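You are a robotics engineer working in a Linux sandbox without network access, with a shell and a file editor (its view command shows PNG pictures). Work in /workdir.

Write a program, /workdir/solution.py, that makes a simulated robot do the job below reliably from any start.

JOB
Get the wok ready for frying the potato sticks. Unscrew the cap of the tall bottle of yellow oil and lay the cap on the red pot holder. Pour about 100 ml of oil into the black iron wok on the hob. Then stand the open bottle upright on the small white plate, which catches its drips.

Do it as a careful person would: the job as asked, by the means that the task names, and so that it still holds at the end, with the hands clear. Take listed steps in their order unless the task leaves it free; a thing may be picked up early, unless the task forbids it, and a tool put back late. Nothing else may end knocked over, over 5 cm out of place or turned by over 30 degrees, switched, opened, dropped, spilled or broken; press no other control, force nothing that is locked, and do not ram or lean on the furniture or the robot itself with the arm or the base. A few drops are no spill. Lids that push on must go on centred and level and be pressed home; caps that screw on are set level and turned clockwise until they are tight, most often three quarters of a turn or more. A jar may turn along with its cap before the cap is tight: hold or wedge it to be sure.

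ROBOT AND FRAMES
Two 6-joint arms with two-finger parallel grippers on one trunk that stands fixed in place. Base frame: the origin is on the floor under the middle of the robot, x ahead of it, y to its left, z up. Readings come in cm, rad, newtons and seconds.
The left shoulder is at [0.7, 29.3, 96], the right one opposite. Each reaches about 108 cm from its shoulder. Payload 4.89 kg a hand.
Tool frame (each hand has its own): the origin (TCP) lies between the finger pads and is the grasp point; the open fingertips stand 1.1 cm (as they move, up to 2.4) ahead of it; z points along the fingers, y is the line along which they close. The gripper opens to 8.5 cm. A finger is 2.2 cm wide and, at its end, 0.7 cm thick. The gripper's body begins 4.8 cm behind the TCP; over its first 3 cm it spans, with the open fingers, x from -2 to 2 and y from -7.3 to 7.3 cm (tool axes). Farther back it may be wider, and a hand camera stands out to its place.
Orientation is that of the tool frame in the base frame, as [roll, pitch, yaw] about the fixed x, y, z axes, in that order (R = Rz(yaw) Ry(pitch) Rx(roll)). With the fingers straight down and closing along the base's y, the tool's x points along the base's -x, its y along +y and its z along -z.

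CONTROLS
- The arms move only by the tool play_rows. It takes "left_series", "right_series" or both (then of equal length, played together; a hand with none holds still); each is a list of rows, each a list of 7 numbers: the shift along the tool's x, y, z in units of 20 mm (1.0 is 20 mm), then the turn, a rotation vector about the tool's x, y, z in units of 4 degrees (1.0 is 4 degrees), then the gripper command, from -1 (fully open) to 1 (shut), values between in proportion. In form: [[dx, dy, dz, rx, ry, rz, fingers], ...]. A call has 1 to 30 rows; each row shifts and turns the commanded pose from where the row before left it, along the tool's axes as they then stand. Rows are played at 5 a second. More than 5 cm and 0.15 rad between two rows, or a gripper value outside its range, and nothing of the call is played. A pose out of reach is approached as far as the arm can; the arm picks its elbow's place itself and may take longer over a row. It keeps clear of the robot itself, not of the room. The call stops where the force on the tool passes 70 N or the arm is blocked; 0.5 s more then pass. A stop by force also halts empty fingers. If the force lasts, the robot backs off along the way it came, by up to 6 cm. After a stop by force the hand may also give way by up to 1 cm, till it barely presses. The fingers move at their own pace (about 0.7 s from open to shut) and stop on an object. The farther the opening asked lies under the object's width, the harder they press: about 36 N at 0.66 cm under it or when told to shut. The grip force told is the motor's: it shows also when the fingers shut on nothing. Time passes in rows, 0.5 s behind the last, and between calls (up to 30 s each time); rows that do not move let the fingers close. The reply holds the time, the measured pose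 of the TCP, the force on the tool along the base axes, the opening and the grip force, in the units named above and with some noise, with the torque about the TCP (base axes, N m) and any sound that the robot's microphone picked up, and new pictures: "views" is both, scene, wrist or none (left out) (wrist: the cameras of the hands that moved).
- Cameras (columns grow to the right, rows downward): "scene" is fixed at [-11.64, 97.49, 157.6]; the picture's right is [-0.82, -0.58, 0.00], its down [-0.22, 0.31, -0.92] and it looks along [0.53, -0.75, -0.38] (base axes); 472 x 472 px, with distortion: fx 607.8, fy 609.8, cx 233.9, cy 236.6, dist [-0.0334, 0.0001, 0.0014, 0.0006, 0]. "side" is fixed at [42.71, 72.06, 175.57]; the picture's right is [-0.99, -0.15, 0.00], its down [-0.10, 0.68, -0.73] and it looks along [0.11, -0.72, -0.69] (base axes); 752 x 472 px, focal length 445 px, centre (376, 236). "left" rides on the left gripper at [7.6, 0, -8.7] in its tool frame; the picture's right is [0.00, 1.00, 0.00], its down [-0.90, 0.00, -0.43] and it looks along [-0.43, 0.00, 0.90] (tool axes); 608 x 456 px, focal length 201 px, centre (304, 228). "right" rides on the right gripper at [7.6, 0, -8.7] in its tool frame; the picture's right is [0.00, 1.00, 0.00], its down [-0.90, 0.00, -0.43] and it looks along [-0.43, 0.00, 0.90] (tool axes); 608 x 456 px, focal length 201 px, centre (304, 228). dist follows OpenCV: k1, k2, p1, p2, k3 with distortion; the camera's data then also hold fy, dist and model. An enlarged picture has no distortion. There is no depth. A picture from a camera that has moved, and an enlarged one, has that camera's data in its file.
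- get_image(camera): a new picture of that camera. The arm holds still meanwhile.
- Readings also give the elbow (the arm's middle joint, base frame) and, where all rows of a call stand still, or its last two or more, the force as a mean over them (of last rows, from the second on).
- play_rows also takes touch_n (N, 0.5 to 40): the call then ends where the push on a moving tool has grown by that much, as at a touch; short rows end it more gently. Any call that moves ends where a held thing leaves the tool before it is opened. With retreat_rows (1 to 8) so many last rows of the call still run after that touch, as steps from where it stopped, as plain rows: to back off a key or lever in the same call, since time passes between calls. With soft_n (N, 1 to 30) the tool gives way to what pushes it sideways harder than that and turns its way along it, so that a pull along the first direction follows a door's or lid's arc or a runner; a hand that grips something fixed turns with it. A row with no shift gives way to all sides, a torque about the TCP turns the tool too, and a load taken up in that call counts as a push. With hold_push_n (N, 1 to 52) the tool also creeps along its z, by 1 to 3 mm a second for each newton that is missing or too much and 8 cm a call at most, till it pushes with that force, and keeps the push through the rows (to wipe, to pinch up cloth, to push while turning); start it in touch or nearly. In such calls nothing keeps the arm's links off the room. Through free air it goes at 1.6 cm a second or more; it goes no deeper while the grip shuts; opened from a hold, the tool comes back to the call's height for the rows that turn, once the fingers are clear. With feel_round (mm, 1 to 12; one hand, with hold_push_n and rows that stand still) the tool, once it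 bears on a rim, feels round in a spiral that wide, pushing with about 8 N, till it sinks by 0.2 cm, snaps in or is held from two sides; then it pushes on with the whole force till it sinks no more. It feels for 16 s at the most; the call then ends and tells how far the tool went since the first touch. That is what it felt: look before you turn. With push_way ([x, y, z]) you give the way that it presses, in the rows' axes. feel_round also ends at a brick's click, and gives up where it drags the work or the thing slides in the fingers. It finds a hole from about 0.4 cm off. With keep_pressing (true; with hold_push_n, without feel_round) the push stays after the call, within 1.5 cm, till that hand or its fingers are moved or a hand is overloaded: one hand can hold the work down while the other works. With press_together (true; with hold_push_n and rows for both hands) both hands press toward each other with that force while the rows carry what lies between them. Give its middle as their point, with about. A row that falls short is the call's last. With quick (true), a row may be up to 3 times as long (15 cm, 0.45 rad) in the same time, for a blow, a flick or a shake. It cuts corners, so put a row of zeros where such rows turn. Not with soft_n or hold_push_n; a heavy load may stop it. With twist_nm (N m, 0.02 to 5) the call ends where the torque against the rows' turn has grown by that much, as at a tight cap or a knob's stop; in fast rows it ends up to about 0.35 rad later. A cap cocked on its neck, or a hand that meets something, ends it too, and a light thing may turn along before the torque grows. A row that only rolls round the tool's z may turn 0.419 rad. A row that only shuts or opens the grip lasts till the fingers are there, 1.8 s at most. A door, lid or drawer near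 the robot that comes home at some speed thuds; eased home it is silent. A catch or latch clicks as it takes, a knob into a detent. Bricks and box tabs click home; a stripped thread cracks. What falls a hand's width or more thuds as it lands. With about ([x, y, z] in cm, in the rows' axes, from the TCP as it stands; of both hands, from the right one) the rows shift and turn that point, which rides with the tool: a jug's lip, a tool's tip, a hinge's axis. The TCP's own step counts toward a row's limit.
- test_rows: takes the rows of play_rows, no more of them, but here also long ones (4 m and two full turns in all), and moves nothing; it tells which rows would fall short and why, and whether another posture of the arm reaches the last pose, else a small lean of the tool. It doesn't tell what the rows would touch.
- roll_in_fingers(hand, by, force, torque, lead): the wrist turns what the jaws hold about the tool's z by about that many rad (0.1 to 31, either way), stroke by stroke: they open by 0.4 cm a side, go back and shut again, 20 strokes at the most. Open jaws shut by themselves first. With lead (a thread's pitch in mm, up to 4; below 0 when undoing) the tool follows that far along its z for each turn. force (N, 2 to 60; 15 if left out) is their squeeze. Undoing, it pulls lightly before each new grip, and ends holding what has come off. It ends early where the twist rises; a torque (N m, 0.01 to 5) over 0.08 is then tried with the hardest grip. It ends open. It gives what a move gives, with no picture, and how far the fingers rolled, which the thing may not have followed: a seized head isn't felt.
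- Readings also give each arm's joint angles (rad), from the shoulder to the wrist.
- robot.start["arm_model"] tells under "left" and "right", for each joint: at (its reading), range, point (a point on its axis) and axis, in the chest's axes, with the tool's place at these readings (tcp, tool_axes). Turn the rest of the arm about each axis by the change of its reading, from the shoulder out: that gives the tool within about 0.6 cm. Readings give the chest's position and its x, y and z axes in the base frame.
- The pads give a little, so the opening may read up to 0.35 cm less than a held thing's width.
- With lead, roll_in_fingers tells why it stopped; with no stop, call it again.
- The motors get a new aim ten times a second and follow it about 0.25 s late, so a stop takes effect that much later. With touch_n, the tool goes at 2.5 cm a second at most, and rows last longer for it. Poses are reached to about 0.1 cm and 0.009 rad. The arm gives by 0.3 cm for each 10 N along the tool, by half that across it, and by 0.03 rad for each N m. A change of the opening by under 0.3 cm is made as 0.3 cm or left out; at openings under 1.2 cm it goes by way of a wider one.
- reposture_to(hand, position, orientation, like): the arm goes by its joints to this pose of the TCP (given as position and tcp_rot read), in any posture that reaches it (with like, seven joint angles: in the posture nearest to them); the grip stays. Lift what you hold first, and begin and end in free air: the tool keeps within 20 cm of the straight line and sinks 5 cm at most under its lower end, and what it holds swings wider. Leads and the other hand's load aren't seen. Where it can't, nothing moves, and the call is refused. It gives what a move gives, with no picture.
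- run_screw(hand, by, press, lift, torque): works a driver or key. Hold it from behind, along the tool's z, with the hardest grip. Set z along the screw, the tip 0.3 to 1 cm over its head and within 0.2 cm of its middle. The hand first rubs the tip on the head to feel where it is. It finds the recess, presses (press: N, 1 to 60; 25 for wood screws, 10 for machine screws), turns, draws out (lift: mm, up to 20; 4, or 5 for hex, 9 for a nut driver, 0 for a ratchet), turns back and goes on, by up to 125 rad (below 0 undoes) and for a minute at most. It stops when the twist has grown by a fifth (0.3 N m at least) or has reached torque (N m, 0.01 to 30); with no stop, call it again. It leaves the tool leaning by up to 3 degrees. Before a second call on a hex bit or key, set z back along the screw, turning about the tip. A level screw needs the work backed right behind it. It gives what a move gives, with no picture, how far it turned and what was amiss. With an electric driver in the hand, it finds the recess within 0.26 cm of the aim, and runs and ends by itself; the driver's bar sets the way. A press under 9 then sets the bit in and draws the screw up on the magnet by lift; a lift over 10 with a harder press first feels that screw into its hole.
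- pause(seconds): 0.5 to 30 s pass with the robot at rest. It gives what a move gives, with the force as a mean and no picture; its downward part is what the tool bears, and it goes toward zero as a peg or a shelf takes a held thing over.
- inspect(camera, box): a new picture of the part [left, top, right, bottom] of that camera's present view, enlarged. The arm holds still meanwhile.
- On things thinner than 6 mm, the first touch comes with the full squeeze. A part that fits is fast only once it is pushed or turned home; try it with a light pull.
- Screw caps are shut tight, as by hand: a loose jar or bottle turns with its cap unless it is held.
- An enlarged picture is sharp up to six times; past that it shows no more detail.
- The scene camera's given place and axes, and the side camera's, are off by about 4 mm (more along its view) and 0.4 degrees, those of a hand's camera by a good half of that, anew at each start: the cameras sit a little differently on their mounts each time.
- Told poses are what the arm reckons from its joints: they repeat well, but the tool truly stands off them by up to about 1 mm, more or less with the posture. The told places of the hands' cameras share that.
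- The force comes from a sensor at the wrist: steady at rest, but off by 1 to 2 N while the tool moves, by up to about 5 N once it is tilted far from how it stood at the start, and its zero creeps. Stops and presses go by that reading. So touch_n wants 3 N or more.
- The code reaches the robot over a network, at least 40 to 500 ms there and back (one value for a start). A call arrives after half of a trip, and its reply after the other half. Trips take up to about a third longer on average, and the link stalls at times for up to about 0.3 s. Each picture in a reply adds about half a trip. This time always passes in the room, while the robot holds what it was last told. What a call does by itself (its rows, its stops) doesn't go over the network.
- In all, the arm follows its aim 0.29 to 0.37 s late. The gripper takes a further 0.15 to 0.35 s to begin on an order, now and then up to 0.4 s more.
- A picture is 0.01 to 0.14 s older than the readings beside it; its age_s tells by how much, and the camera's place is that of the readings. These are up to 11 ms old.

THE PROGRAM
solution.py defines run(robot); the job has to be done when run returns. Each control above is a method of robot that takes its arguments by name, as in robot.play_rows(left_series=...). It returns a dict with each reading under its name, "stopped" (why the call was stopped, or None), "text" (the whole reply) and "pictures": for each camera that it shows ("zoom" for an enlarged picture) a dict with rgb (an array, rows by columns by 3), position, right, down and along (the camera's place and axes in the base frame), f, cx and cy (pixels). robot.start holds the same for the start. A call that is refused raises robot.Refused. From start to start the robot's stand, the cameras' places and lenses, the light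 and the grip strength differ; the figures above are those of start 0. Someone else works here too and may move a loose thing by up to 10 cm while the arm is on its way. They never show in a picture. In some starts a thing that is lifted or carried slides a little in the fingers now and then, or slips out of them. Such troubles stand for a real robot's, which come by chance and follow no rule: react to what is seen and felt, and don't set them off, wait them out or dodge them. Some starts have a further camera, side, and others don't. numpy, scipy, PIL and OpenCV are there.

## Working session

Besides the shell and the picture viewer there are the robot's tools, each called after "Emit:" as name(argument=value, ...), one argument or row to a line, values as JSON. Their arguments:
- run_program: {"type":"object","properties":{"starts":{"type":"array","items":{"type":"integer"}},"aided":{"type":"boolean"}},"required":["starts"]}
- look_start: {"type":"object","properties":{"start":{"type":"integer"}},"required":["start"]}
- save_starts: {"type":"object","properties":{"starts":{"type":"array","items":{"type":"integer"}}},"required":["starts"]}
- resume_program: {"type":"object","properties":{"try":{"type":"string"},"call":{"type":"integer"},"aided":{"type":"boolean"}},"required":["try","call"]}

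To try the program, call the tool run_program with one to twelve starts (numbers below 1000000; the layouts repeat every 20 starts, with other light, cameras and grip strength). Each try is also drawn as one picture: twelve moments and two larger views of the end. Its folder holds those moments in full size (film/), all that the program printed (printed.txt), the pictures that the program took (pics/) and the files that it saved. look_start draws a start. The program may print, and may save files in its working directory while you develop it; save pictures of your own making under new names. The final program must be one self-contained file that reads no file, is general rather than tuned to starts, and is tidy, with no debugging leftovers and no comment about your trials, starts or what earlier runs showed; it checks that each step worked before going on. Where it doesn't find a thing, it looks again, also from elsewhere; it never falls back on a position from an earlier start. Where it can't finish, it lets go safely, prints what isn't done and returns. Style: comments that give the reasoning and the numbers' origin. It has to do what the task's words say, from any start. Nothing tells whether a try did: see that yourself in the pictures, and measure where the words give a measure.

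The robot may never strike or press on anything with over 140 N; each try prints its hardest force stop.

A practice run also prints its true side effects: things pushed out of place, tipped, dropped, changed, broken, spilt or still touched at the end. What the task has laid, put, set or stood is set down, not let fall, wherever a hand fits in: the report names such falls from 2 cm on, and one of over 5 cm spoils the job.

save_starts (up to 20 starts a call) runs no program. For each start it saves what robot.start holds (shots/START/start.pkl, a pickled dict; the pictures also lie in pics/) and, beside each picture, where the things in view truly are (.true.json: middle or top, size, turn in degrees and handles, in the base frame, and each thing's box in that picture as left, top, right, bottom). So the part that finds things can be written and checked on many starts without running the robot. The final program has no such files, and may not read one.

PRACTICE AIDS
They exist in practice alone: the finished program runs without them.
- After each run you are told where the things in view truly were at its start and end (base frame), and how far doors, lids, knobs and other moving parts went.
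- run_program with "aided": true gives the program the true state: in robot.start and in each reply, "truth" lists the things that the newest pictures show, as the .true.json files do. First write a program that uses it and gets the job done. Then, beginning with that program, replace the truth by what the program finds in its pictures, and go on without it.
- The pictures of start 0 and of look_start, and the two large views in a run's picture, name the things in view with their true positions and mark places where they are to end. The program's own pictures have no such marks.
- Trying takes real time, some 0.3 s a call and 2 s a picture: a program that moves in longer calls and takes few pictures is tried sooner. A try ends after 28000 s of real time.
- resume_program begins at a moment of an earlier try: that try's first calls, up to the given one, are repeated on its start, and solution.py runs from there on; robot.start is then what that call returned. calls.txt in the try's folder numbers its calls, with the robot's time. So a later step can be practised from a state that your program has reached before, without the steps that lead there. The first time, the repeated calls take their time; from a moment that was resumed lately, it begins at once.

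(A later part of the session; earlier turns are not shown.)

```bash
cd /workdir; cat dev/p_arm.py dev/p_job.py
```

```text
# ------------------------------------------------------------------------------ moving

class Mishap(Exception):
    """A step did not go as it should; it may be worth another try."""


def heading(way):
    return np.degrees(np.arctan2(way[1], way[0]))


def turned(axis, degrees):
    return Rotation.from_euler(axis, degrees, degrees=True).as_matrix()


def downward(yaw=0.0, lean=0.0):
    """Fingers down, or leaning ahead by lean. At yaw 0 the camera is on the robot's side."""
    return turned("z", yaw) @ turned("y", -lean) @ np.diag([-1.0, 1.0, -1.0])


def sideways(yaw=0.0, roll=0.0, dip=0.0):
    """Fingers level, or dipping by dip, with the camera on top; roll tips them to the right."""
    level = np.array([[0.0, 0.0, 1.0], [0.0, -1.0, 0.0], [1.0, 0.0, 0.0]])
    return turned("z", yaw) @ turned("y", dip) @ level @ turned("z", roll)


class Hand:
    """One arm with its gripper and camera. Both hands share the newest readings."""

    def __init__(self, robot, name, readings):
        self.robot, self.name, self.readings = robot, name, readings
        self.fingers = OPEN
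        self.side_error = None

    def reading(self, what):
        return np.array(self.readings[f"{self.name}_{what}"], float)

    @property
    def position(self):
        return self.reading("position")

    @property
    def rotation(self):
        return Rotation.from_euler("xyz", self.reading("tcp_rot")).as_matrix()

    def holds(self, grips):
        """Whether the fingers press on something of that width."""
        return grips[0] < self.reading("grip_width") < grips[1] \
            and self.reading("gripper_force") > 10

    def call(self, control, **arguments):
        try:
            reply = getattr(self.robot, control)(**arguments)
        except self.robot.Refused as refusal:
            raise Mishap(f"{control} was refused: {refusal}") from refusal
        self.readings.update(reply)
        return reply

    def move(self, position=None, rotation=None, step=3.0, turn=7.0, touch=None):
        """Go to a pose in a straight line, by at most step cm and turn degrees a row.

        With touch (N) the move ends where the hand meets something, and returns True then.
        """
        start, facing = self.position, self.rotation
        position = start if position is None else np.asarray(position, float)
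        rotation = facing if rotation is None else rotation
        shift, spin = position - start, Rotation.from_matrix(facing.T @ rotation).as_rotvec()
        count = 1 + int(max(np.linalg.norm(shift) / step, np.degrees(np.linalg.norm(spin)) / turn))
        rows = []
        for i in range(count):   # a row counts in 2 cm and 4 degrees, along the axes it starts with
            axes = facing @ Rotation.from_rotvec(spin * i / count).as_matrix()
            row = np.append(axes.T @ shift / 2, np.degrees(spin) / 4) / count
            rows.append(row.tolist() + [self.fingers])
        for first in range(0, count, 30):
            stopped = self.call("play_rows", **{f"{self.name}_series": rows[first:first + 30]},
                                **({"touch_n": touch} if touch else {}))["stopped"]
            if stopped and touch and "as much as was asked" in stopped:
                return True
            if stopped:
                raise Mishap(stopped)
        if np.linalg.norm(self.position - position) > 1.5:
            raise Mishap(f"the {self.name} arm does not reach {position.round()}")
        return False

    def feel_down(self, z):
        """Sink gently, down to z at the most; tells whether something was met."""
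        return self.move([*self.position[:2], z], step=0.3, touch=3)

    def rise_to(self, z, step=3.0):
        if self.position[2] < z - 0.5:
            self.move([*self.position[:2], z], step=step)

    def set_fingers(self, command):
        self.fingers = command
        self.call("play_rows", **{f"{self.name}_series": [[0.0] * 6 + [command]] * 3})

    def weigh(self, seconds):
        """The mean downward force on the hand over that time, with the robot at rest."""
        self.call("pause", seconds=seconds)
        return -self.reading("mean force")[2]

    def look(self, box=None):
        """The camera's view, or an enlarged part. The first look is taken with open fingers."""
        if box:
            view = View(self.call("inspect", camera=self.name, box=box)["pictures"]["zoom"])
        else:   # the fingers reach up to row 250 of the whole picture
            view = View(self.call("get_image", camera=self.name)["pictures"][self.name], 250)
        if self.side_error is None:
            self.side_error = camera_side_error(view)
        view.position += self.side_error * self.rotation[:, 1]
        return view

    def look_at(self, target, place):
        """Go to place and look toward target, which then shows clear of the fingers."""
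        self.move(place, downward(heading(target - place), 40))
        return self.look()


# ------------------------------------------------------------------------------ the job

class Job:
    """The steps of the job. Each can be begun again from wherever a mishap has left it."""

    def __init__(self, robot):
        readings = dict(robot.start)
        self.left, self.right = Hand(robot, "left", readings), Hand(robot, "right", readings)
        self.fixed_cameras = [c for c in ("scene", "side") if c in robot.start["pictures"]]
        self.counter = None   # its height
        self.bottle = None    # its pose [x, y, z of the foot, yaw] as last seen
        self.holder = self.wok = self.plate = None
        self.stand = None     # a free place on the counter, for setting the bottle down
        self.in_hand = None   # the bottle's foot in the left tool's frame, while it is held
        self.cap_on_neck = True
        self.first_level = None
        self.poured = 0.0     # ml

    # Finding the things

    def fixed_views(self):
        return [View(self.right.call("get_image", camera=camera)["pictures"][camera])
                for camera in self.fixed_cameras]

    def lookouts(self):
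        """Both hands' views of the counter, from one pair of places after another."""
        for ahead, aside, height, yaw in LOOKOUTS:
            self.right.rise_to(height - 5)
            self.right.move([ahead, -aside - 2, height], downward(yaw, 40))
            place, facing = [ahead - 2, aside - 2, height - 2], sideways(yaw, dip=45)
            if self.left.reading("joint angles")[5] > 0:
                self.left.call("reposture_to", hand="left", position=place, like=WRIST_OVER,
                               orientation=Rotation.from_matrix(facing).as_euler("xyz").tolist())
            else:
                self.left.move(place, facing)
            yield [self.left.look(), self.right.look()]

    def spot_bottle(self, views):
        """Look for the bottle from a lookout; tells whether it was found."""
        pose = find_capped_bottle(views) if self.cap_on_neck else None
        if pose is None and self.bottle is not None:
            pose = find_bottle_near(views, np.array([*self.bottle[:2], self.counter, 0.0]), 25)
        if pose is None and self.cap_on_neck:
            pose = find_capped_bottle(views + self.fixed_views())
        if pose is None:
            return False
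        # Only an enlarged picture from above shows how the rounded square is turned.
        label = self.left.look(views[0].box_round(pose[:3] + LABEL_TOP * UP, 11))
        self.bottle, _ = fit_bottle([label, views[1]], pose, free_yaw=True)
        return True

    def survey(self):
        for views in self.lookouts():
            if self.counter is None:
                if not self.spot_bottle(views):
                    continue
                self.counter = self.bottle[2]
            if self.holder is None:
                self.holder = find_holder(views, self.counter)
            if self.wok is None:
                self.wok = find_wok(views[1], self.counter)
            if self.plate is None:
                self.plate = find_plate(views, self.counter)
            if all(thing is not None for thing in (self.holder, self.wok, self.plate)):
                return
        raise Mishap("the bottle, the pot holder, the wok and the plate were not all found")

    # Holding the bottle

    def approach_bottle(self):
        """Put the open fingers round the bottle; False if it is no longer where it was seen."""
        facing = sideways(self.bottle[3])
        # From 18 cm the fingers are clear even of a bottle that has come 10 cm nearer.
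        for distance in (18.0, 12.5, 7.5):
            self.left.move(self.bottle[:3] + GRIP_HEIGHT * UP - distance * facing[:, 2], facing)
            seen = find_bottle_near([self.left.look()], self.bottle, 12)
            if seen is None or apart(seen, self.bottle) > 2.0:
                return False
            self.bottle = seen
        # The jaws clear the flats by only 0.3 cm a side: line up first, then go straight in.
        grip = self.bottle[:3] + GRIP_HEIGHT * UP
        self.left.move(grip - 7.0 * facing[:, 2], facing)
        return not self.left.move(grip, facing, step=0.5, touch=4)

    def back_off(self):
        """Open the left hand, draw it straight back from the standing bottle and raise it."""
        self.left.set_fingers(OPEN)
        self.in_hand = None
        way = self.left.rotation[:, 2]
        if abs(way[2]) < 0.2:   # it is still level, as it was on the way in
            ahead = max((self.bottle[:3] - self.left.position) @ way, 0.0)
            clear = self.left.position - max(8.5 - ahead, 0.0) * way
            self.left.move(clear, step=1.0)
            self.left.move(clear - 7 * way + 16 * UP, sideways(heading(way), dip=35))

    def take_bottle(self):
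        """Have the bottle in the left hand, taking it anew if it isn't there."""
        if self.in_hand is not None and self.left.holds(BOTTLE_GRIPS):
            return
        for attempt in range(4):
            if attempt or self.stand is not None:
                self.back_off()
                if not any(self.spot_bottle(views) for views in self.lookouts()):
                    raise Mishap("the bottle is not to be seen standing")
            if self.approach_bottle() and self.grip_bottle():
                break
        else:
            raise Mishap("the bottle could not be gripped")
        if self.stand is None:
            self.counter = self.bottle[2]   # seen from so close, it is right to 0.2 cm
            self.stand = self.bottle[:3].copy()
            toward = unit(np.append(RIGHT_REACH_FROM - self.stand[:2], 0))
            while apart(self.stand, RIGHT_REACH_FROM) > RIGHT_REACH:
                self.stand += 0.5 * toward

    def grip_bottle(self):
        self.left.set_fingers(SHUT)
        self.in_hand = np.array([-GRIP_HEIGHT, 0.0, 0.0])
        if not self.left.holds(BOTTLE_GRIPS) or self.has_slid():
            self.in_hand = None
        return self.in_hand is not None

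    def see_hold(self):
        """See where the upright bottle sits between the jaws; gives the view, None if unclear."""
        view, position, rotation = self.left.look(GAUGE_BOX), self.left.position, self.left.rotation
        expected = [*self.foot()[:2], position[2] - GRIP_HEIGHT, heading(rotation[:, 2])]
        pose, rating = fit_held_bottle(view, np.array(expected))
        if rating < HELD_SEEN:
            return None
        self.bottle, self.in_hand = pose, rotation.T @ (pose[:3] - position)
        return view

    def has_slid(self):
        if not self.left.holds(BOTTLE_GRIPS):
            raise Mishap("the bottle has left the hand")
        return self.see_hold() is None \
            or np.linalg.norm(self.in_hand + [GRIP_HEIGHT, 0, 0]) > SLIDE_LIMIT

    def regrip(self, surface):
        """Let go of the bottle, which stands at that height, and hold it in the proper place."""
        self.left.set_fingers(OPEN)
        self.left.move([*self.left.position[:2], surface + GRIP_HEIGHT], step=0.5)
        if self.see_hold() is not None:
            self.left.move([*self.bottle[:2], surface + GRIP_HEIGHT], step=0.5)
        if not self.grip_bottle():
            raise Mishap("the bottle could not be gripped anew")

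    def foot(self):
        return self.left.position + self.left.rotation @ self.in_hand

    def put_foot(self, place):
        """Bring the upright bottle's foot to that place."""
        # Far to the left, a hand that points straight ahead folds the arm against the trunk.
        facing = sideways(np.clip(place[1] - 10, 0, 25))
        self.left.move(place - facing @ self.in_hand, facing, step=2.0, turn=4.0)

    def lift(self):
        """Lift the standing bottle by 3 cm, and see that it has come along."""
        surface = self.foot()[2]
        for _ in range(4):
            self.left.rise_to(self.left.position[2] + 3.0, step=1.0)
            if not self.has_slid():
                return
            self.lower(surface)
            self.regrip(surface)
        raise Mishap("the bottle keeps sliding in the fingers")

    def lower(self, surface):
        """Feel down till the bottle, still held, stands on a surface of that height."""
        for _ in range(2):   # the force reading is rough in motion, so a touch may be false
            if not self.left.feel_down(surface + GRIP_HEIGHT - 2.0):
                raise Mishap("the bottle met nothing to stand on")
            if self.see_hold() is None or abs(self.bottle[2] - surface) < 0.8:
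                return
        raise Mishap("the bottle met something before it stood")

    def carry(self, place, clearance):
        """Carry the bottle level to over that place, its foot at least so high over the counter."""
        if self.foot()[2] < self.counter + 1.5:
            self.lift()
        z = max(self.counter + clearance, self.foot()[2])
        self.left.rise_to(z - self.in_hand[0], step=1.2)
        self.put_foot(np.array([place[0], place[1], z]))

    def set_down(self, place):
        """Stand the bottle, still held, on the place under it."""
        if self.foot()[2] > place[2] + 4:
            self.see_hold()
            self.put_foot(place + 3 * UP)   # the rest is felt, as it may yet slide
        self.lower(place[2])

    def stand_firm(self):
        """Have the bottle stand on its free place, held in the proper way."""
        self.take_bottle()
        if apart(self.foot(), self.stand) > 1.0 or self.foot()[2] > self.counter + 0.8:
            self.carry(self.stand, 3.0)
            self.set_down(self.stand)
        if self.has_slid():
            self.regrip(self.counter)

    # The cap

    def grip_cap(self, rough):
        """Centre the right hand over the cap whose middle is near rough, and shut it."""
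        hover = rough + 7 * UP
        self.right.rise_to(hover[2])
        self.right.move([*hover[:2], max(hover[2], self.right.position[2])], downward())
        # Seen from opposite sides, whatever is amiss with the camera's mount cancels out.
        seen = []
        for yaw in (90, 0, -90):
            self.right.move(hover, downward(yaw), turn=8)
            if yaw:
                seen.append(find_cap(self.right.look(), rough[2], rough, 4))
        if any(place is None for place in seen):
            raise Mishap("the cap is not where it was expected")
        cap = np.mean(seen, axis=0)
        self.right.fingers = -0.5   # 6.4 cm
        self.right.move(cap + 4 * UP, downward(), turn=8)
        if self.right.move(cap + CAP_GRIP_ABOVE * UP, downward(), step=0.5, touch=4):
            raise Mishap("the fingers came down on the cap")
        self.right.set_fingers(0.3)   # 3 cm: the full squeeze, and room to tell when it is empty
        if not self.right.holds(CAP_GRIPS):
            raise Mishap("the fingers did not close on the cap")

    def unscrew(self):
        self.stand_firm()
        self.grip_cap(self.bottle[:3] + CAP_HEIGHT * UP)
        for _ in range(3):   # the thread rises 3 mm a turn and holds for about one turn
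            stopped = self.right.call("roll_in_fingers", hand="right", by=-12, force=30,
                                      torque=2.0, lead=-3)["stopped"]
            if stopped:
                break
        if not self.right.holds(CAP_GRIPS):
            self.right.set_fingers(0.3)
        # A cap that is free weighs next to nothing, so any pull means that it still holds.
        if self.right.move(self.right.position + 3 * UP, step=0.4, touch=8):
            raise Mishap("the cap is still on its thread")
        self.cap_on_neck = False

    def clear_right_hand(self):
        """Raise the right hand over the bottle's top and unwind its wrist."""
        if not self.right.holds(CAP_GRIPS) or self.cap_on_neck:
            self.right.set_fingers(OPEN)
        self.right.rise_to(self.counter + MOUTH_HEIGHT + 5.5)
        wound = np.degrees(self.right.reading("joint angles")[6])
        if abs(wound) > 90:
            self.right.move(rotation=self.right.rotation @ turned("z", -wound / 2), turn=8)

    def look_down_on_holder(self):
        """Follow the pot holder with the right hand, 17 cm over it; gives the last view."""
        self.right.move([*self.holder[:2], self.right.position[2]], downward(), turn=8)
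        for _ in range(3):
            self.right.move(self.holder + [3, 0, 17], downward())   # the fingers hide what is ahead
            view = self.right.look()
            seen = find_holder([view], self.counter)
            if seen is None:
                seen = find_holder(self.fixed_views(), self.counter)
            if seen is None:
                break
            moved, self.holder = apart(seen, self.holder), seen
            if moved < 3.0:
                return view
        raise Mishap("the pot holder is not to be seen")

    def lay_cap(self):
        self.look_down_on_holder()
        if not self.right.holds(CAP_GRIPS):
            raise Mishap("the cap has slipped out of the fingers")
        resting = self.holder[2] + CAP_TALL / 2 + CAP_GRIP_ABOVE
        self.right.move([*self.holder[:2], resting + 2], downward())
        if not self.right.feel_down(resting - 1.5) or self.right.position[2] > resting + 1.2:
            raise Mishap("the cap did not come to rest on the pot holder")
        self.right.set_fingers(-0.3)
        self.right.fingers = OPEN

    def fetch_loose_cap(self):
        """Pick up a cap that has slipped, from the counter or from the bottle's mouth."""
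        z = self.counter + CAP_TALL / 2
        for place in (self.holder, (self.holder + self.stand) / 2, self.stand):
            self.right.move([*place[:2], self.right.position[2]], downward())
            cap = find_cap(self.right.look(), z, place, 30)
            if cap is not None:
                if apart(cap, self.stand) < 16:   # the gripper needs this much room
                    self.carry(self.plate, 6.0)
                return self.grip_cap(cap)
        self.cap_on_neck = True
        raise Mishap("the cap is not on the counter")

    def open_bottle(self):
        if self.stand is not None:
            self.clear_right_hand()
        if self.cap_on_neck:
            self.unscrew()
        elif not self.right.holds(CAP_GRIPS):
            self.fetch_loose_cap()
        self.clear_right_hand()
        self.lay_cap()
        view = self.look_down_on_holder()
        if find_cap(view, self.holder[2] + CAP_TALL / 2, self.holder, 6.5) is None:
            raise Mishap("the cap does not lie on the pot holder")

    # Pouring

    def pouring_place(self):
        """The TCP's place that puts the level bottle's lip over the wok.

        The lip is 3.5 cm short of the middle, which spares the arm's reach, and 10 cm over
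        the rim, which keeps bottle and gripper above the wok's handles.
        """
        lip = self.wok + [-2.5, 2.5, 10.0]
        return lip - sideways(roll=90) @ (self.in_hand + [MOUTH_HEIGHT, 1.2, 0.0])

    def see_wok(self):
        for place in (ASIDE, ASIDE + [-5, 15, 3], ASIDE + [10, -15, 3]):
            found = find_wok(self.right.look_at(self.wok, place), self.counter, self.wok, 20)
            if found is not None:
                self.wok = found
                return
        raise Mishap("the wok is not to be seen")

    def gauge_at_wok(self):
        """Hold the bottle upright beside the wok and read its level; None if it is unclear."""
        for _ in range(3):
            self.carry(self.pouring_place() + [-2, 2, 0], WOK_HANDLES + 2.5)
            if not self.has_slid():
                self.left.weigh(2.0)   # the oil swings for a while after a move
                views = [self.left.look(GAUGE_BOX) for _ in range(3)]
                level, contrast = np.median([oil_level(v, self.bottle) for v in views], axis=0)
                return level if contrast > OIL_SEEN else None
            self.stand_firm()
        raise Mishap("the bottle keeps sliding in the fingers")

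    def tip(self, level, wanted):
        """Pour the wanted ml from a bottle filled to level, by the pouring law."""
        excess = wanted / 2 + np.sqrt(wanted ** 2 / 4 + SLUGGISHNESS * wanted / POUR_SECONDS)
        tilt = 90 + (excess - (level - KEPT_LEVEL) * ML_PER_CM) / ML_PER_DEGREE
        upright = self.left.position
        try:
            # Nothing runs yet 6 degrees short of the tilt; from there it is one quick step.
            self.left.move(self.pouring_place(), sideways(roll=tilt - 6), turn=4.5)
            self.left.move(self.pouring_place(), sideways(roll=tilt), turn=3.5)
            # The wrist misses its aim by some 0.3 degrees, or 14 ml: the time makes up for it.
            excess += (np.degrees(np.arccos(self.left.rotation[2, 0])) - tilt) * ML_PER_DEGREE
            seconds = SLUGGISHNESS * wanted / (excess * max(excess - wanted, 1.0))
            self.poured += wanted
            self.hold_tilt(np.clip(seconds - FLOW_IN_MOTION, 0.0, 2 * POUR_SECONDS), wanted)
        finally:
            self.left.move(upright, sideways(), turn=5.5)

    def hold_tilt(self, seconds, wanted):
        """Let the oil run for that time, unless the wrist feels the wanted ml gone sooner.

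        The force reading jumps by some 30 ml with each move but is steady at rest. So it
        misses the first third of a pour: it can catch a gush, but not measure the dose.
        """
        end = self.left.readings["time"] + seconds
        full = None
        while end - self.left.readings["time"] > 0.6:   # half of a pause and its reply
            weight = self.left.weigh(0.5)
            full = weight if full is None else full
            if (full - weight) / NEWTON_PER_ML > wanted:
                return

    def pour(self):
        self.take_bottle()
        self.clear_right_hand()
        self.see_wok()
        for _ in range(5):
            level = self.gauge_at_wok()
            if level is not None:
                self.first_level = self.first_level or level
                self.poured = (self.first_level - level) * ML_PER_CM
            # Oil that has sunk below the label is too pale to read; the law's figure stands then.
            if self.poured > DOSE - DOSE_SLACK:
                return
            if level is None:
                self.stand_firm()
                raise Mishap("the oil's level cannot be read")
            self.see_wok()
            self.tip(level, DOSE - self.poured)
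        raise Mishap("too little oil runs out")

    # The plate

    def see_plate(self):
        beside = np.array([self.plate[0] - 14, self.plate[1] - 34, self.counter + 36])
        for place in (beside, beside + [18, -4, 8], None):
            views = self.fixed_views() if place is None else [self.right.look_at(self.plate, place)]
            found = find_plate(views, self.counter, self.plate, 14)
            if found is not None:
                self.plate = found
                return
        raise Mishap("the plate is not to be seen")

    def stand_on_plate(self):
        self.take_bottle()
        self.carry(self.plate, WOK_HANDLES + 2.5)
        self.see_plate()
        for _ in range(4):   # a last look from just above it, as it may be moved meanwhile
            self.see_hold()
            self.put_foot(self.plate + 6 * UP)
            self.see_plate()
            if apart(self.plate, self.foot()) < 1.5:
                break
        else:
            raise Mishap("the plate does not stay in place")
        self.set_down(self.plate)
        self.back_off()
        views = [self.left.look(), self.right.look()]
        bottle = find_bottle_near(views, self.bottle, 12)
        plate = find_plate(views, self.counter, self.plate, 14)
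        if bottle is None or plate is None or apart(bottle, plate) > 3.0:
            raise Mishap("the bottle is not seen to stand on the plate")

    def let_go(self):
        """Set down whatever is in the hands, and clear them."""
        def cap():
            self.clear_right_hand()
            if self.right.holds(CAP_GRIPS):
                self.lay_cap()
                self.clear_right_hand()

        def bottle():
            if self.in_hand is not None and self.left.holds(BOTTLE_GRIPS):
                self.stand_firm()
            self.back_off()

        for release in (cap, bottle) if self.counter is not None else ():
            try:
                release()
            except Mishap as mishap:
                print(f"Could not let go of the {release.__name__}: {mishap}.")


def run(robot):
    job = Job(robot)
    steps = [("finding the things", job.survey),
             ("laying the cap on the pot holder", job.open_bottle),
             ("pouring 100 ml into the wok", job.pour),
             ("standing the bottle on the plate", job.stand_on_plate)]
    for index, (name, step) in enumerate(steps):
        for _ in range(4):
            try:
                step()
                break
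            except Mishap as mishap:
                print(f"While {name}: {mishap}.")
        else:
            job.let_go()
            print("Not done: " + "; ".join(left for left, _ in steps[index:]) + ".")
            return
    print(f"Done: about {job.poured:.0f} ml poured.")
```

```bash
cd /workdir; cat dev/wrap.py; cat dev/pics.py; ls runs/013_start19 | head -30; ls runs/013_start19/pics | tail -20; tail -60 runs/013_start19/log.txt | cut -c1-200
```

```text
# ---- dev wrapper
import builtins, warnings, pickle, time as _time
warnings.filterwarnings('ignore')
np.set_printoptions(precision=2,suppress=True,linewidth=220)
_log=open('log.txt','w')
def log(*a): builtins.print(*a,file=_log,flush=True)
def print(*a): builtins.print(*a); log('PRINT',*a)
TRUTH={}; _n=[0]
_call=Hand.call
def call(self,control,**k):
    r=_call(self,control,**k); _n[0]+=1
    for t in r.get('truth',[]):
        o=TRUTH.get(t['name'])
        if o and t['name'] not in('lid','sunflower oil bottle','potato stick') and apart(o['centre'],t['centre'])>0.5: log('!!MOVED',t['name'],o['centre'],o['yaw'],t['centre'],t['yaw'])
        TRUTH[t['name']]=t
    if control not in('get_image','inspect','pause'):
        ex={a:b for a,b in r.items() if not a.startswith(('left_','right_','chest','truth','pictures','text','time','left joints','right joints','stopped in')) and b is not None}
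        log(' ',_n[0],control,self.name,r.get('time'),self.position,'F',self.reading('wrist_force'),'w',self.reading('grip_width'),self.reading('gripper_force'),str(ex)[:150] if ex else '')
    elif control=='pause': log(' ',_n[0],'pause',r['time'],r[self.name+'_mean force'][2])
    return r
Hand.call=call
def _spy(name,truth=None,dz=0):
    f=globals()[name]
    def g(*a,**k):
        t=_time.process_time(); r=f(*a,**k); e=''
        p=r[0] if isinstance(r,tuple) else r
        if truth and truth in TRUTH and p is not None: e=np.array(p[:3])-TRUTH[truth]['centre']+[0,0,dz]
        log(name.upper(),_n[0],*((r[0],np.round(r[1],3)) if isinstance(r,tuple) else (r,)),'err',e); return r
    globals()[name]=g
BO='sunflower oil bottle'
for _a in (('fit_bottle',BO,13.65),('fit_held_bottle',BO,13.65),('find_cap','lid'),('find_holder','pot holder'),('find_plate','side plate'),('find_wok','iron wok'),('oil_level',),('camera_side_error',)): _spy(*_a)
_sd=search_disc
def search_disc(*a):
    r=_sd(*a); log('  rating',round(r[1],2)); return r
_tip=Job.tip
def tip(self,level,wanted):
    log('TIP',round(level,2),round(wanted,1)); _tip(self,level,wanted)
Job.tip=tip
_hold=Job.hold_tilt
def hold(self,seconds,wanted):
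    t=self.left.readings['time']; a=np.degrees(np.arccos(self.left.rotation[2,0])); _hold(self,seconds,wanted); log('HOLD',round(a,2),round(seconds,1),round(self.left.readings['time']-t,1))
Job.hold_tilt=hold
_sh=Job.see_hold
def sh(self):
    v=_sh(self); t=TRUTH.get(BO)
    log('INHAND',self.in_hand+[11.5,0,0],v is not None,*(('true',self.left.rotation.T@(t['centre']-self.left.position)-[2.15,0,0],'tilt',t['tilt'],'yaw',t['yaw']) if t else ())); return v
Job.see_hold=sh
import glob,json,cv2,numpy as np,re
def listing(run):
    """pictures of a run, keyed by the wrapper's call number (one picture per get_image/inspect)"""
    return sorted(glob.glob(f'/workdir/runs/{run}/pics/*.png'))
def load(f):
    j=json.load(open(f[:-4]+'.json')); j['rgb']=cv2.imread(f)[:,:,::-1].copy(); return j
calls.txt
film
film.png
log.txt
pics
printed.txt
solution.py
202_left.json
202_left.png
206_zoom.json
206_zoom.png
208_zoom.json
208_zoom.png
213_right.json
213_right.png
214_zoom.json
214_zoom.png
217_right.json
217_right.png
218_zoom.json
218_zoom.png
221_zoom.json
221_zoom.png
226_left.json
226_left.png
227_right.json
227_right.png
FIND_PLATE 150 [60.7  27.35 90.62] err [-0.3   0.35 -0.38]
FIT_HELD_BOTTLE 151 [60.99 27.46 96.63 17.69] 0.134 err [-0.21 -0.04 -0.12]
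INHAND [-0.1  -0.02  0.21] True true [0.02 0.03 0.37] tilt 0 yaw -73.0
  152 play_rows left 275.5 [ 60.49  27.3  105.17] F [ 2.8 -2.6 -6.5] w 7.56 43.3 
  153 play_rows left 278.8 [ 60.6   27.37 102.11] F [ 2.1 -2.9 -5.3] w 7.56 43.6 {'stopped': "stopped in row 12 (left hand): the force on the tool changed by as much as was asked; the commanded pose n
FIT_HELD_BOTTLE 154 [60.69 27.33 90.57 19.38] 0.134 err [-0.31 -0.07 -0.08]
INHAND [-0.04  0.01  0.03] True true [0.04 0.1  0.4 ] tilt 0 yaw -73.0
  155 play_rows left 281.3 [ 60.53  27.26 102.11] F [ 2.1 -1.9 -1.7] w 8.51 0.1 
  156 play_rows left 284.1 [ 52.58  24.88 102.08] F [ 2.5 -2.2 -2.4] w 8.51 0.1 
  157 play_rows left 286.2 [ 45.84  22.65 118.06] F [ 0.7 -1.5 -3.3] w 8.51 0.0 
FIT_BOTTLE 159 [60.86 27.31 90.85 19.38] 0.057 err [-0.14  0.01  0.2 ]
  rating 0.35
FIND_PLATE 159 None err 
PRINT While standing the bottle on the plate: the bottle is not seen to stand on the plate.
  160 play_rows left 289.1 [ 45.85  22.65 118.06] F [ 0.3 -1.3 -3.3] w 8.51 0.0 
  161 play_rows right 292.1 [ 42.07 -22.   128.01] F [3.7 1.4 2. ] w 8.51 0.1 
  162 play_rows left 293.9 [ 39.95  17.99 126.05] F [ 0.1 -1.6 -2.3] w 8.51 0.0 
FIT_BOTTLE 164 [60.73 27.64 90.88  0.  ] 0.055 err [-0.27  0.34  0.23]
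FIT_BOTTLE 165 [60.74 27.38 90.96 16.75] 0.064 err [-0.26  0.08  0.31]
  166 play_rows left 299.1 [ 43.57  22.24 102.38] F [ 1.9 -2.5 -1.6] w 8.51 0.1 
FIT_BOTTLE 167 [61.29 27.43 90.43 16.75] 0.116 err [ 0.29  0.13 -0.22]
  168 play_rows left 301.1 [ 49.41  23.82 102.01] F [ 1.5 -2.9 -2. ] w 8.51 0.1 
FIT_BOTTLE 169 [60.89 27.29 90.52 16.75] 0.114 err [-0.11 -0.01 -0.13]
  170 play_rows left 303.1 [ 53.63  25.09 102.01] F [ 2.2 -2.7 -2.1] w 8.51 0.0 
FIT_BOTTLE 171 [60.72 27.26 90.56 16.75] 0.105 err [-0.28 -0.04 -0.09]
  172 play_rows left 304.9 [ 54.04  25.17 102.09] F [ 1.8 -2.8 -2.5] w 8.48 0.0 
  173 play_rows left 308.7 [ 60.78  27.28 102.06] F [ 1.8 -2.8 -2.2] w 8.48 0.1 
  174 play_rows left 310.8 [ 60.75  27.26 102.08] F [ 1.2 -3.1 -2.3] w 7.56 41.1 
FIT_HELD_BOTTLE 175 [60.75 27.3  90.54 15.18] 0.14 err [-0.25  0.   -0.11]
INHAND [-0.04 -0.07 -0.02] True true [0.07 0.04 0.26] tilt 0 yaw -74.0
  176 play_rows left 313.2 [ 60.73  27.27 105.06] F [ 1.9 -2.  -7.2] w 7.56 40.8 
FIT_HELD_BOTTLE 177 [60.79 27.28 93.48 15.93] 0.137 err [-0.31 -0.02 -0.16]
INHAND [-0.08 -0.01  0.05] True true [0.09 0.08 0.36] tilt 0 yaw -74.0
  178 play_rows left 317.1 [ 60.73  27.31 119.2 ] F [ 2.2 -2.7 -7. ] w 7.56 41.1 
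  179 play_rows left 318.3 [ 60.67  27.38 119.21] F [ 2.  -2.4 -6.6] w 7.56 41.4 
  180 play_rows right 321.2 [ 46.73  -6.67 125.97] F [ 1.5 -2.2  1.4] w 8.51 0.1 
  rating 0.96
FIND_PLATE 181 [61.05 27.48 90.62] err [ 0.05  0.48 -0.38]
FIT_HELD_BOTTLE 182 [ 60.71  27.36 107.71  17.93] 0.127 err [-0.29 -0.04 -0.14]
INHAND [-0.01  0.02  0.03] True true [0.13 0.09 0.33] tilt 0 yaw -74.0
  183 play_rows left 324.6 [ 60.98  27.4  108.05] F [ 2.2 -2.6 -5.9] w 7.56 41.5 
  184 play_rows right 325.7 [ 47.08  -6.5  125.91] F [ 0.6 -2.2  1.5] w 8.51 0.1 
  rating 0.78
FIND_PLATE 185 [60.7  27.3  90.62] err [-0.3   0.3  -0.38]
FIT_HELD_BOTTLE 186 [61.04 27.47 96.54 16.15] 0.131 err [-0.26 -0.03 -0.11]
INHAND [-0.02 -0.1   0.07] True true [ 0.08 -0.02  0.32] tilt 0 yaw -73.0
  187 play_rows left 328.2 [ 60.64  27.22 105.15] F [ 2.3 -2.3 -5.6] w 7.56 41.5 
  188 play_rows left 331.6 [ 60.62  27.19 102.08] F [ 2.3 -3.  -5.4] w 7.56 40.9 {'stopped': "stopped in row 13 (left hand): the force on the tool changed by as much as was asked; the commanded pose n
FIT_HELD_BOTTLE 189 [60.7  27.21 90.52 17.38] 0.14 err [-0.3  -0.09 -0.13]
INHAND [-0.06 -0.01  0.08] True true [0.07 0.01 0.4 ] tilt 0 yaw -73.0
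  190 play_rows left 334.2 [ 60.62  27.19 102.09] F [ 2.  -2.6 -1. ] w 8.51 0.0 
  191 play_rows left 336.9 [ 52.68  24.8  102.09] F [ 3.1 -2.3 -2.1] w 8.51 0.1 
  192 play_rows left 339.1 [ 45.83  22.57 118.11] F [ 0.3 -2.4 -1.9] w 8.51 0.0 
FIT_BOTTLE 194 [60.76 27.25 90.87 17.38] 0.057 err [-0.14 -0.05  0.22]
  rating 0.35
FIND_PLATE 194 None err 
PRINT While standing the bottle on the plate: the bottle is not seen to stand on the plate.
  195 play_rows right 341.9 [ 47.07  -6.51 125.93] F [ 1.2 -2.4  1.7] w 8.51 0.0 
  196 play_rows left 343.5 [ 45.86  22.57 118.09] F [ 0.3 -2.  -2.3] w 8.51 0.0 
PRINT Not done: standing the bottle on the plate.
```

```bash
cd /workdir; cat dev/cat.py; python3 dev/cat.py dev/v.png 2 456 runs/013_start19/pics/226_left.png runs/013_start19/pics/227_right.png runs/013_start19/pics/217_right.png runs/013_start19/pics/213_right.png
```

```text
import sys, cv2, numpy as np
out=sys.argv[1]; n=int(sys.argv[2]); h=int(sys.argv[3]); fs=sys.argv[4:]
ims=[cv2.imread(f) for f in fs]
ims=[cv2.resize(i,(int(i.shape[1]*h/i.shape[0]),h),interpolation=cv2.INTER_AREA if i.shape[0]>h else cv2.INTER_CUBIC) for i in ims]
for i,f in zip(ims,fs): cv2.putText(i,'/'.join(f.split('/')[-3::2])[-34:],(3,14),0,0.45,(0,0,255),1)
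rows=[np.hstack(ims[i:i+n]) for i in range(0,len(ims),n)]
w=max(r.shape[1] for r in rows)
cv2.imwrite(out,np.vstack([np.pad(r,((0,0),(0,w-r.shape[1]),(0,0))) for r in rows]))
```

View /workdir/dev/v.png

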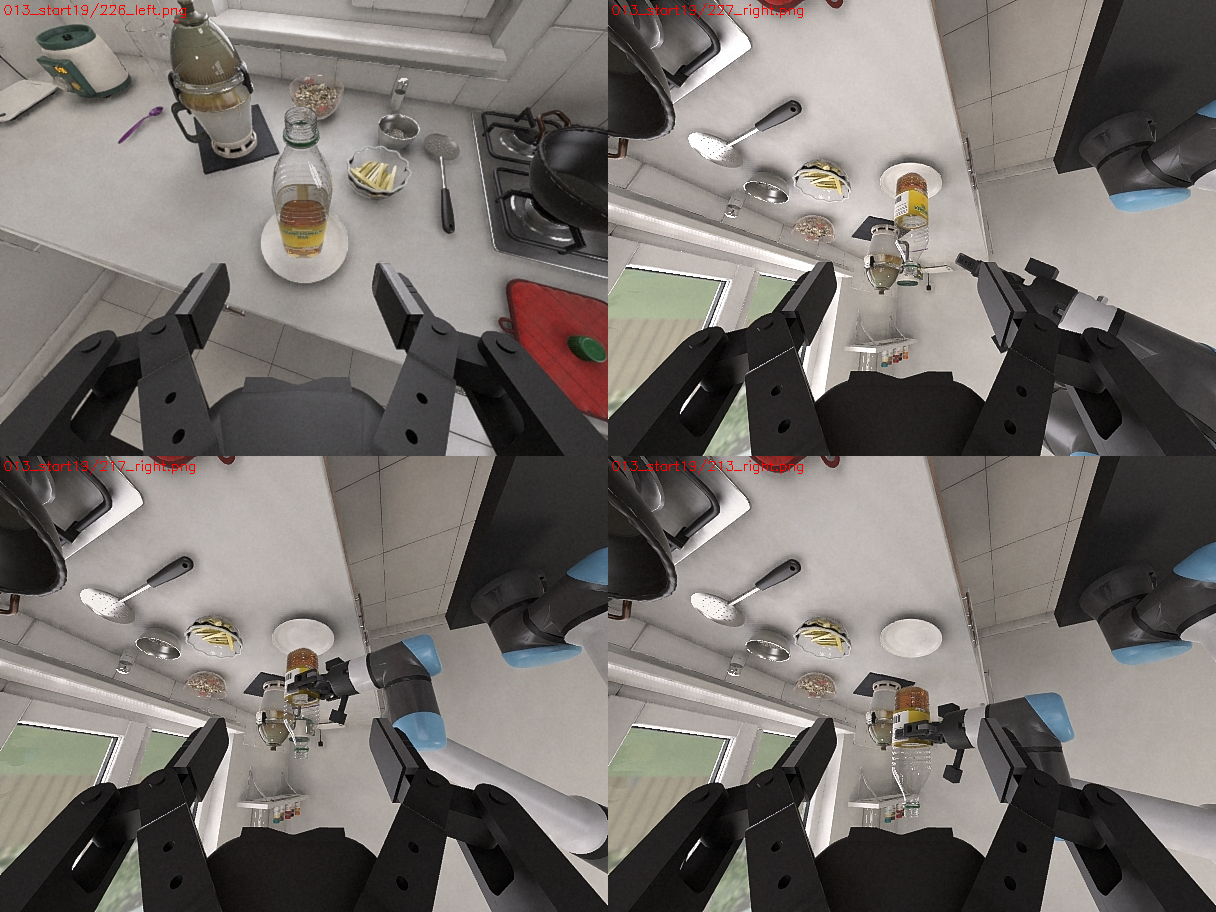

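```bash
cd /workdir; grep -n -B22 -A32 "held thing left" runs/013_start14/log.txt | cut -c1-210 | head -90
```

```text
22-INHAND [-0.11 -0.04  0.12] True true [-0.16  0.04  0.17] tilt 0 yaw -90.0
23-  16 play_rows left 23.6 [ 64.94   7.07 104.69] F [-1.8  2.4 -7.2] w 7.48 47.7 
24-FIT_HELD_BOTTLE 17 [65.02  7.12 93.09 -1.36] 0.154 err [-0.08  0.02  0.04]
25-INHAND [-0.1  -0.05  0.07] True true [-0.14 -0.02  0.17] tilt 0 yaw -90.0
26-  18 play_rows left 25.5 [ 60.04   2.84 104.7 ] F [-1.7  2.4 -6.7] w 7.48 47.2 
27-  19 play_rows left 28.8 [ 60.01   2.78 101.71] F [-1.7  2.  -6.2] w 7.48 47.5 {'stopped': "stopped in row 13 (left hand): the force on the tool changed by as much as was asked; the commanded pose now lies o
28-FIT_HELD_BOTTLE 20 [60.08  2.84 90.12 -5.09] 0.132 err [-0.12  0.04  0.07]
29-INHAND [-0.09 -0.07  0.07] True true [-0.16 -0.02  0.19] tilt 0 yaw -94.0
30-FIT_HELD_BOTTLE 21 [60.07  2.84 90.12 -5.09] 0.133 err [-0.13  0.04  0.07]
31-INHAND [-0.09 -0.07  0.05] True true [-0.16 -0.02  0.19] tilt 0 yaw -94.0
32-  22 play_rows right 32.4 [ 60.05   2.92 127.89] F [ 0.   0.  -0.2] w 8.51 0.1 
33-  23 play_rows right 35.5 [ 60.04   2.74 123.89] F [ 0.1 -0.2  0.4] w 8.51 0.1 
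34-FIND_CAP 24 [ 60.28   2.47 116.82] err [-0.02 -0.33  0.02]
35-  25 play_rows right 38.9 [ 60.08   2.89 123.81] F [-0.1  0.   0.3] w 8.51 0.1 
36-  26 play_rows right 42.1 [ 60.1    2.89 123.8 ] F [-0.2  0.2  0. ] w 8.51 0.1 
37-FIND_CAP 27 [ 60.31   3.13 116.82] err [0.01 0.33 0.02]
38-  28 play_rows right 45.5 [ 60.28   2.81 120.82] F [-0.2  0.2  0.9] w 6.44 0.1 
39-  29 play_rows right 47.2 [ 60.31   2.8  118.66] F [-0.1  0.1  0.9] w 6.44 0.0 
40-  30 play_rows right 49.8 [ 60.33   2.79 118.66] F [-0.3 -0.2  0.8] w 3.64 28.0 
41-  31 roll_in_fingers right 73.5 [ 60.24   2.72 119.52] F [-0.1  0.  -0.2] w 3.64 47.5 {'stopped': 'it has come off its thread and is still held', 'fingers rolled': -6.283, 'strokes': 3}
42-  32 play_rows right 75.9 [ 60.26   2.77 122.56] F [ 0.1  0.  -0.5] w 3.64 29.1 
43-  33 play_rows right 78.6 [ 60.26   2.8  122.54] F [ 0.3  0.  -0.2] w 3.64 29.9 
44:  34 play_rows right 81.6 [ 56.54 -18.33 122.47] F [0.  0.4 0. ] w 3.0 0.1 {'stopped': 'stopped in row 13 (right hand): the held thing left the tool; the commanded pose is now the measured one', 'heard': 'th
45:PRINT While laying the cap on the pot holder: stopped in row 13 (right hand): the held thing left the tool; the commanded pose is now the measured one.
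46-  35 play_rows right 83.4 [ 56.57 -18.31 122.47] F [0.2 0.1 0. ] w 8.51 0.1 
47-  36 play_rows right 84.7 [ 55.97 -21.85 122.43] F [ 0.   0.2 -0.2] w 8.51 0.1 
48-FIND_CAP 37 None err 
49-  38 play_rows right 86.7 [ 57.98  -9.4  122.45] F [-0.2 -0.3 -0.2] w 8.51 0.1 
50-FIND_CAP 39 [ 57.38 -17.31  91.  ] err [-0.02 -0.21 -1.  ]
51-  40 play_rows right 88.3 [ 57.42 -17.37 122.43] F [-0.3  0.2 -0.1] w 8.51 0.1 
52-  41 play_rows right 91.5 [ 57.35 -17.3   98.  ] F [ 0.1 -0.3  0.5] w 8.51 0.1 
53-FIND_CAP 42 [ 57.34 -16.81  91.  ] err [-0.06  0.29 -1.  ]
54-  43 play_rows right 94.9 [ 57.36 -17.35  97.98] F [-0.2 -0.1  0.2] w 8.51 0.0 
55-  44 play_rows right 98.1 [ 57.34 -17.31  97.97] F [ 0.2 -0.3 -0.3] w 8.51 0.0 
56-FIND_CAP 45 [ 57.5  -17.52  91.  ] err [ 0.1  -0.42 -1.  ]
57-  46 play_rows right 101.4 [ 57.44 -17.22  94.93] F [ 0.  -0.1  0.6] w 6.44 0.1 
58-  47 play_rows right 103.2 [ 57.43 -17.13  92.86] F [-0.2  0.   0.9] w 6.44 0.7 
59-  48 play_rows right 105.3 [ 57.48 -17.12  93.37] F [-1.2  0.1 10.6] w 3.64 29.5 
60-  49 play_rows right 108.1 [ 57.56 -17.07 122.32] F [-0.1  0.1 -0.6] w 3.64 28.6 
61-  50 play_rows right 109.2 [ 55.96 -21.77 122.33] F [0.  0.3 0. ] w 3.64 28.8 
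62-  51 play_rows right 111.1 [ 58.98 -21.78 107.22] F [-0.3 -0.3  1. ] w 3.64 28.8 
63-FIND_HOLDER 52 [ 55.2 -21.4  91.3] err [-0.8 -1.1  0.7]
64-  53 play_rows right 113.0 [ 55.08 -21.35  96.  ] F [-0.3  0.2  0.2] w 3.64 28.3 
65-  54 play_rows right 115.9 [ 55.18 -21.36  93.31] F [ 0.  -0.3  0.6] w 3.64 28.6 {'stopped': "stopped in row 11 (right hand): the force on the tool changed by as much as was asked; the commanded pose now lie
66-  55 play_rows right 117.8 [ 55.11 -21.43  93.32] F [-0.2  0.  -0.1] w 5.52 0.1 
67-  56 play_rows right 119.4 [ 55.19 -21.35  93.32] F [0.  0.1 0.2] w 8.51 0.0 
68-  57 play_rows right 121.3 [ 58.15 -21.34 108.37] F [-0.3  0.  -0.4] w 8.51 0.1 
69-FIND_HOLDER 58 [ 55.67 -21.44  91.3 ] err [-0.33 -1.14  0.7 ]
70-FIND_CAP 58 [ 54.86 -21.37  92.2 ] err [-0.24  0.03  0.3 ]
71-  59 play_rows right 122.9 [ 58.14 -21.33 108.33] F [-0.3 -0.2 -0.1] w 8.51 0.1 
72-  60 play_rows right 124.7 [ 58.08 -21.34 122.84] F [ 0.1  0.  -0.1] w 8.51 0.1 
73-  61 play_rows right 127.4 [ 45.07 -48.11 125.04] F [ 1.2  0.1 -0.4] w 8.51 0.1 
74-  rating 0.86
75-FIND_WOK 62 [ 83.  -23.5 103.6] err [-1.   0.   3.6]
76-  63 play_rows left 129.3 [ 60.03   2.78 104.84] F [-2.1  2.1 -7.4] w 7.48 47.1 
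77-FIT_HELD_BOTTLE 64 [60.04  2.87 93.27 -4.77] 0.127 err [-0.16  0.07  0.12]
```

```bash
cd /workdir; cat dev/flow.py | head -40; grep -h -E "^(TIP|HOLD)" runs/01[23]_start*/log.txt | head -50; cat dev/rep.py
```

```text
import numpy as np
from scipy.optimize import least_squares
np.set_printoptions(precision=2,suppress=True,linewidth=200)
A=50.5
seq=[(11.40,[(87.19,10.48),(85.82,10.47),(88.91,9.19),(88.62,8.96),(89.83,8.21)]),(10.66,[(88.4,9.64),(87.08,9.62),(89.83,8.28),(89.48,8.12),(90.8,7.32)]),(10.84,[(87.99,9.76),(87.02,9.73),(89.71,8.30),(89.83,7.90),(91.32,6.87)]),(9.2,[(90.52,7.56),(90.23,7.47)])]
D=[]
for L,ps in seq:
    for a,l in ps: D.append((L,a,12.6,(L-l)*A)); L=l
D=np.array(D)
def model(x,p,L,a,T):
    V=np.maximum(A*(L-x[0])+x[1]*(a-90),1e-6); T=T+1.5
    return V*(1-np.exp(-T/x[2])) if p==1 else V*(1-(1+(p-1)*(V/100)**(p-1)*T/x[2])**(-1/(p-1)))
if __name__=='__main__':
  for p in (1,1.5,2,2.5):
    r=least_squares(lambda x: model(x,p,*D.T[:3])-D[:,3],[7.5,45,8]); print(p,r.x,r.fun.std().round(1),r.fun.round())
TIP 10.84 100.0
HOLD 89.48 9.4 10.0
TIP 9.04 9.1
HOLD 89.08 3.5 3.8
TIP 10.34 100.0
HOLD 90.29 7.0 6.8
TIP 9.18 100.0
HOLD 91.78 5.6 5.4
TIP 7.42 11.1
HOLD 90.92 4.5 4.3
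TIP 11.68 100.0
HOLD 88.8 7.0 6.5
TIP 9.92 11.1
HOLD 88.11 4.9 4.3
TIP 10.4 100.0
HOLD 90.11 7.9 7.5
TIP 8.76 17.2
HOLD 89.31 13.5 12.9
TIP 8.68 13.1
HOLD 89.14 21.5 21.5
TIP 8.6 9.1
HOLD 89.71 2.2 2.1
TIP 10.9 100.0
HOLD 89.43 9.3 9.3
TIP 11.34 100.0
HOLD 89.08 7.8 8.0
TIP 9.22 100.0
HOLD 91.49 7.3 7.4
TIP 7.42 9.1
HOLD 90.69 6.6 5.3
import sys,glob,re
for d in sorted(glob.glob('/workdir/runs/%s_*'%sys.argv[1]),key=lambda d:int(d.split('start')[1])):
    L=open(d+'/log.txt').read().splitlines(); out=[]
    lv=[l.split() for l in L if l.startswith('OIL_LEVEL')]
    lv=['%.2f'%sorted(float(x[2]) for x in lv[i:i+3])[1]+('' if min(float(x[3]) for x in lv[i:i+3])>0.04 else '(c%s)'%lv[i][3]) for i in range(0,len(lv)-2,3)]
    out.append('L '+'>'.join(lv)); out+=[l for l in L if l.startswith(('HOLD','PRINT','!!'))]
    ih=[re.findall(r'\[([^\]]*)\]',l) for l in L if l.startswith('INHAND')]; sl=[round(float(x[0].split()[0]),1) for x in ih]
    if sl and max(map(abs,sl))>0.4: out.append('slides %s'%sl)
    tl=[int(float(l.split('tilt')[1].split()[0])) for l in L if l.startswith('INHAND') and 'tilt' in l]
    if tl and max(tl)>1: out.append('tilts %s'%tl)
    out.append('rat '+','.join(l.split()[1] for l in L if l.startswith('  rating')))
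    print(d.split('/')[-1],' | '.join(out).replace('PRINT ',''))
```

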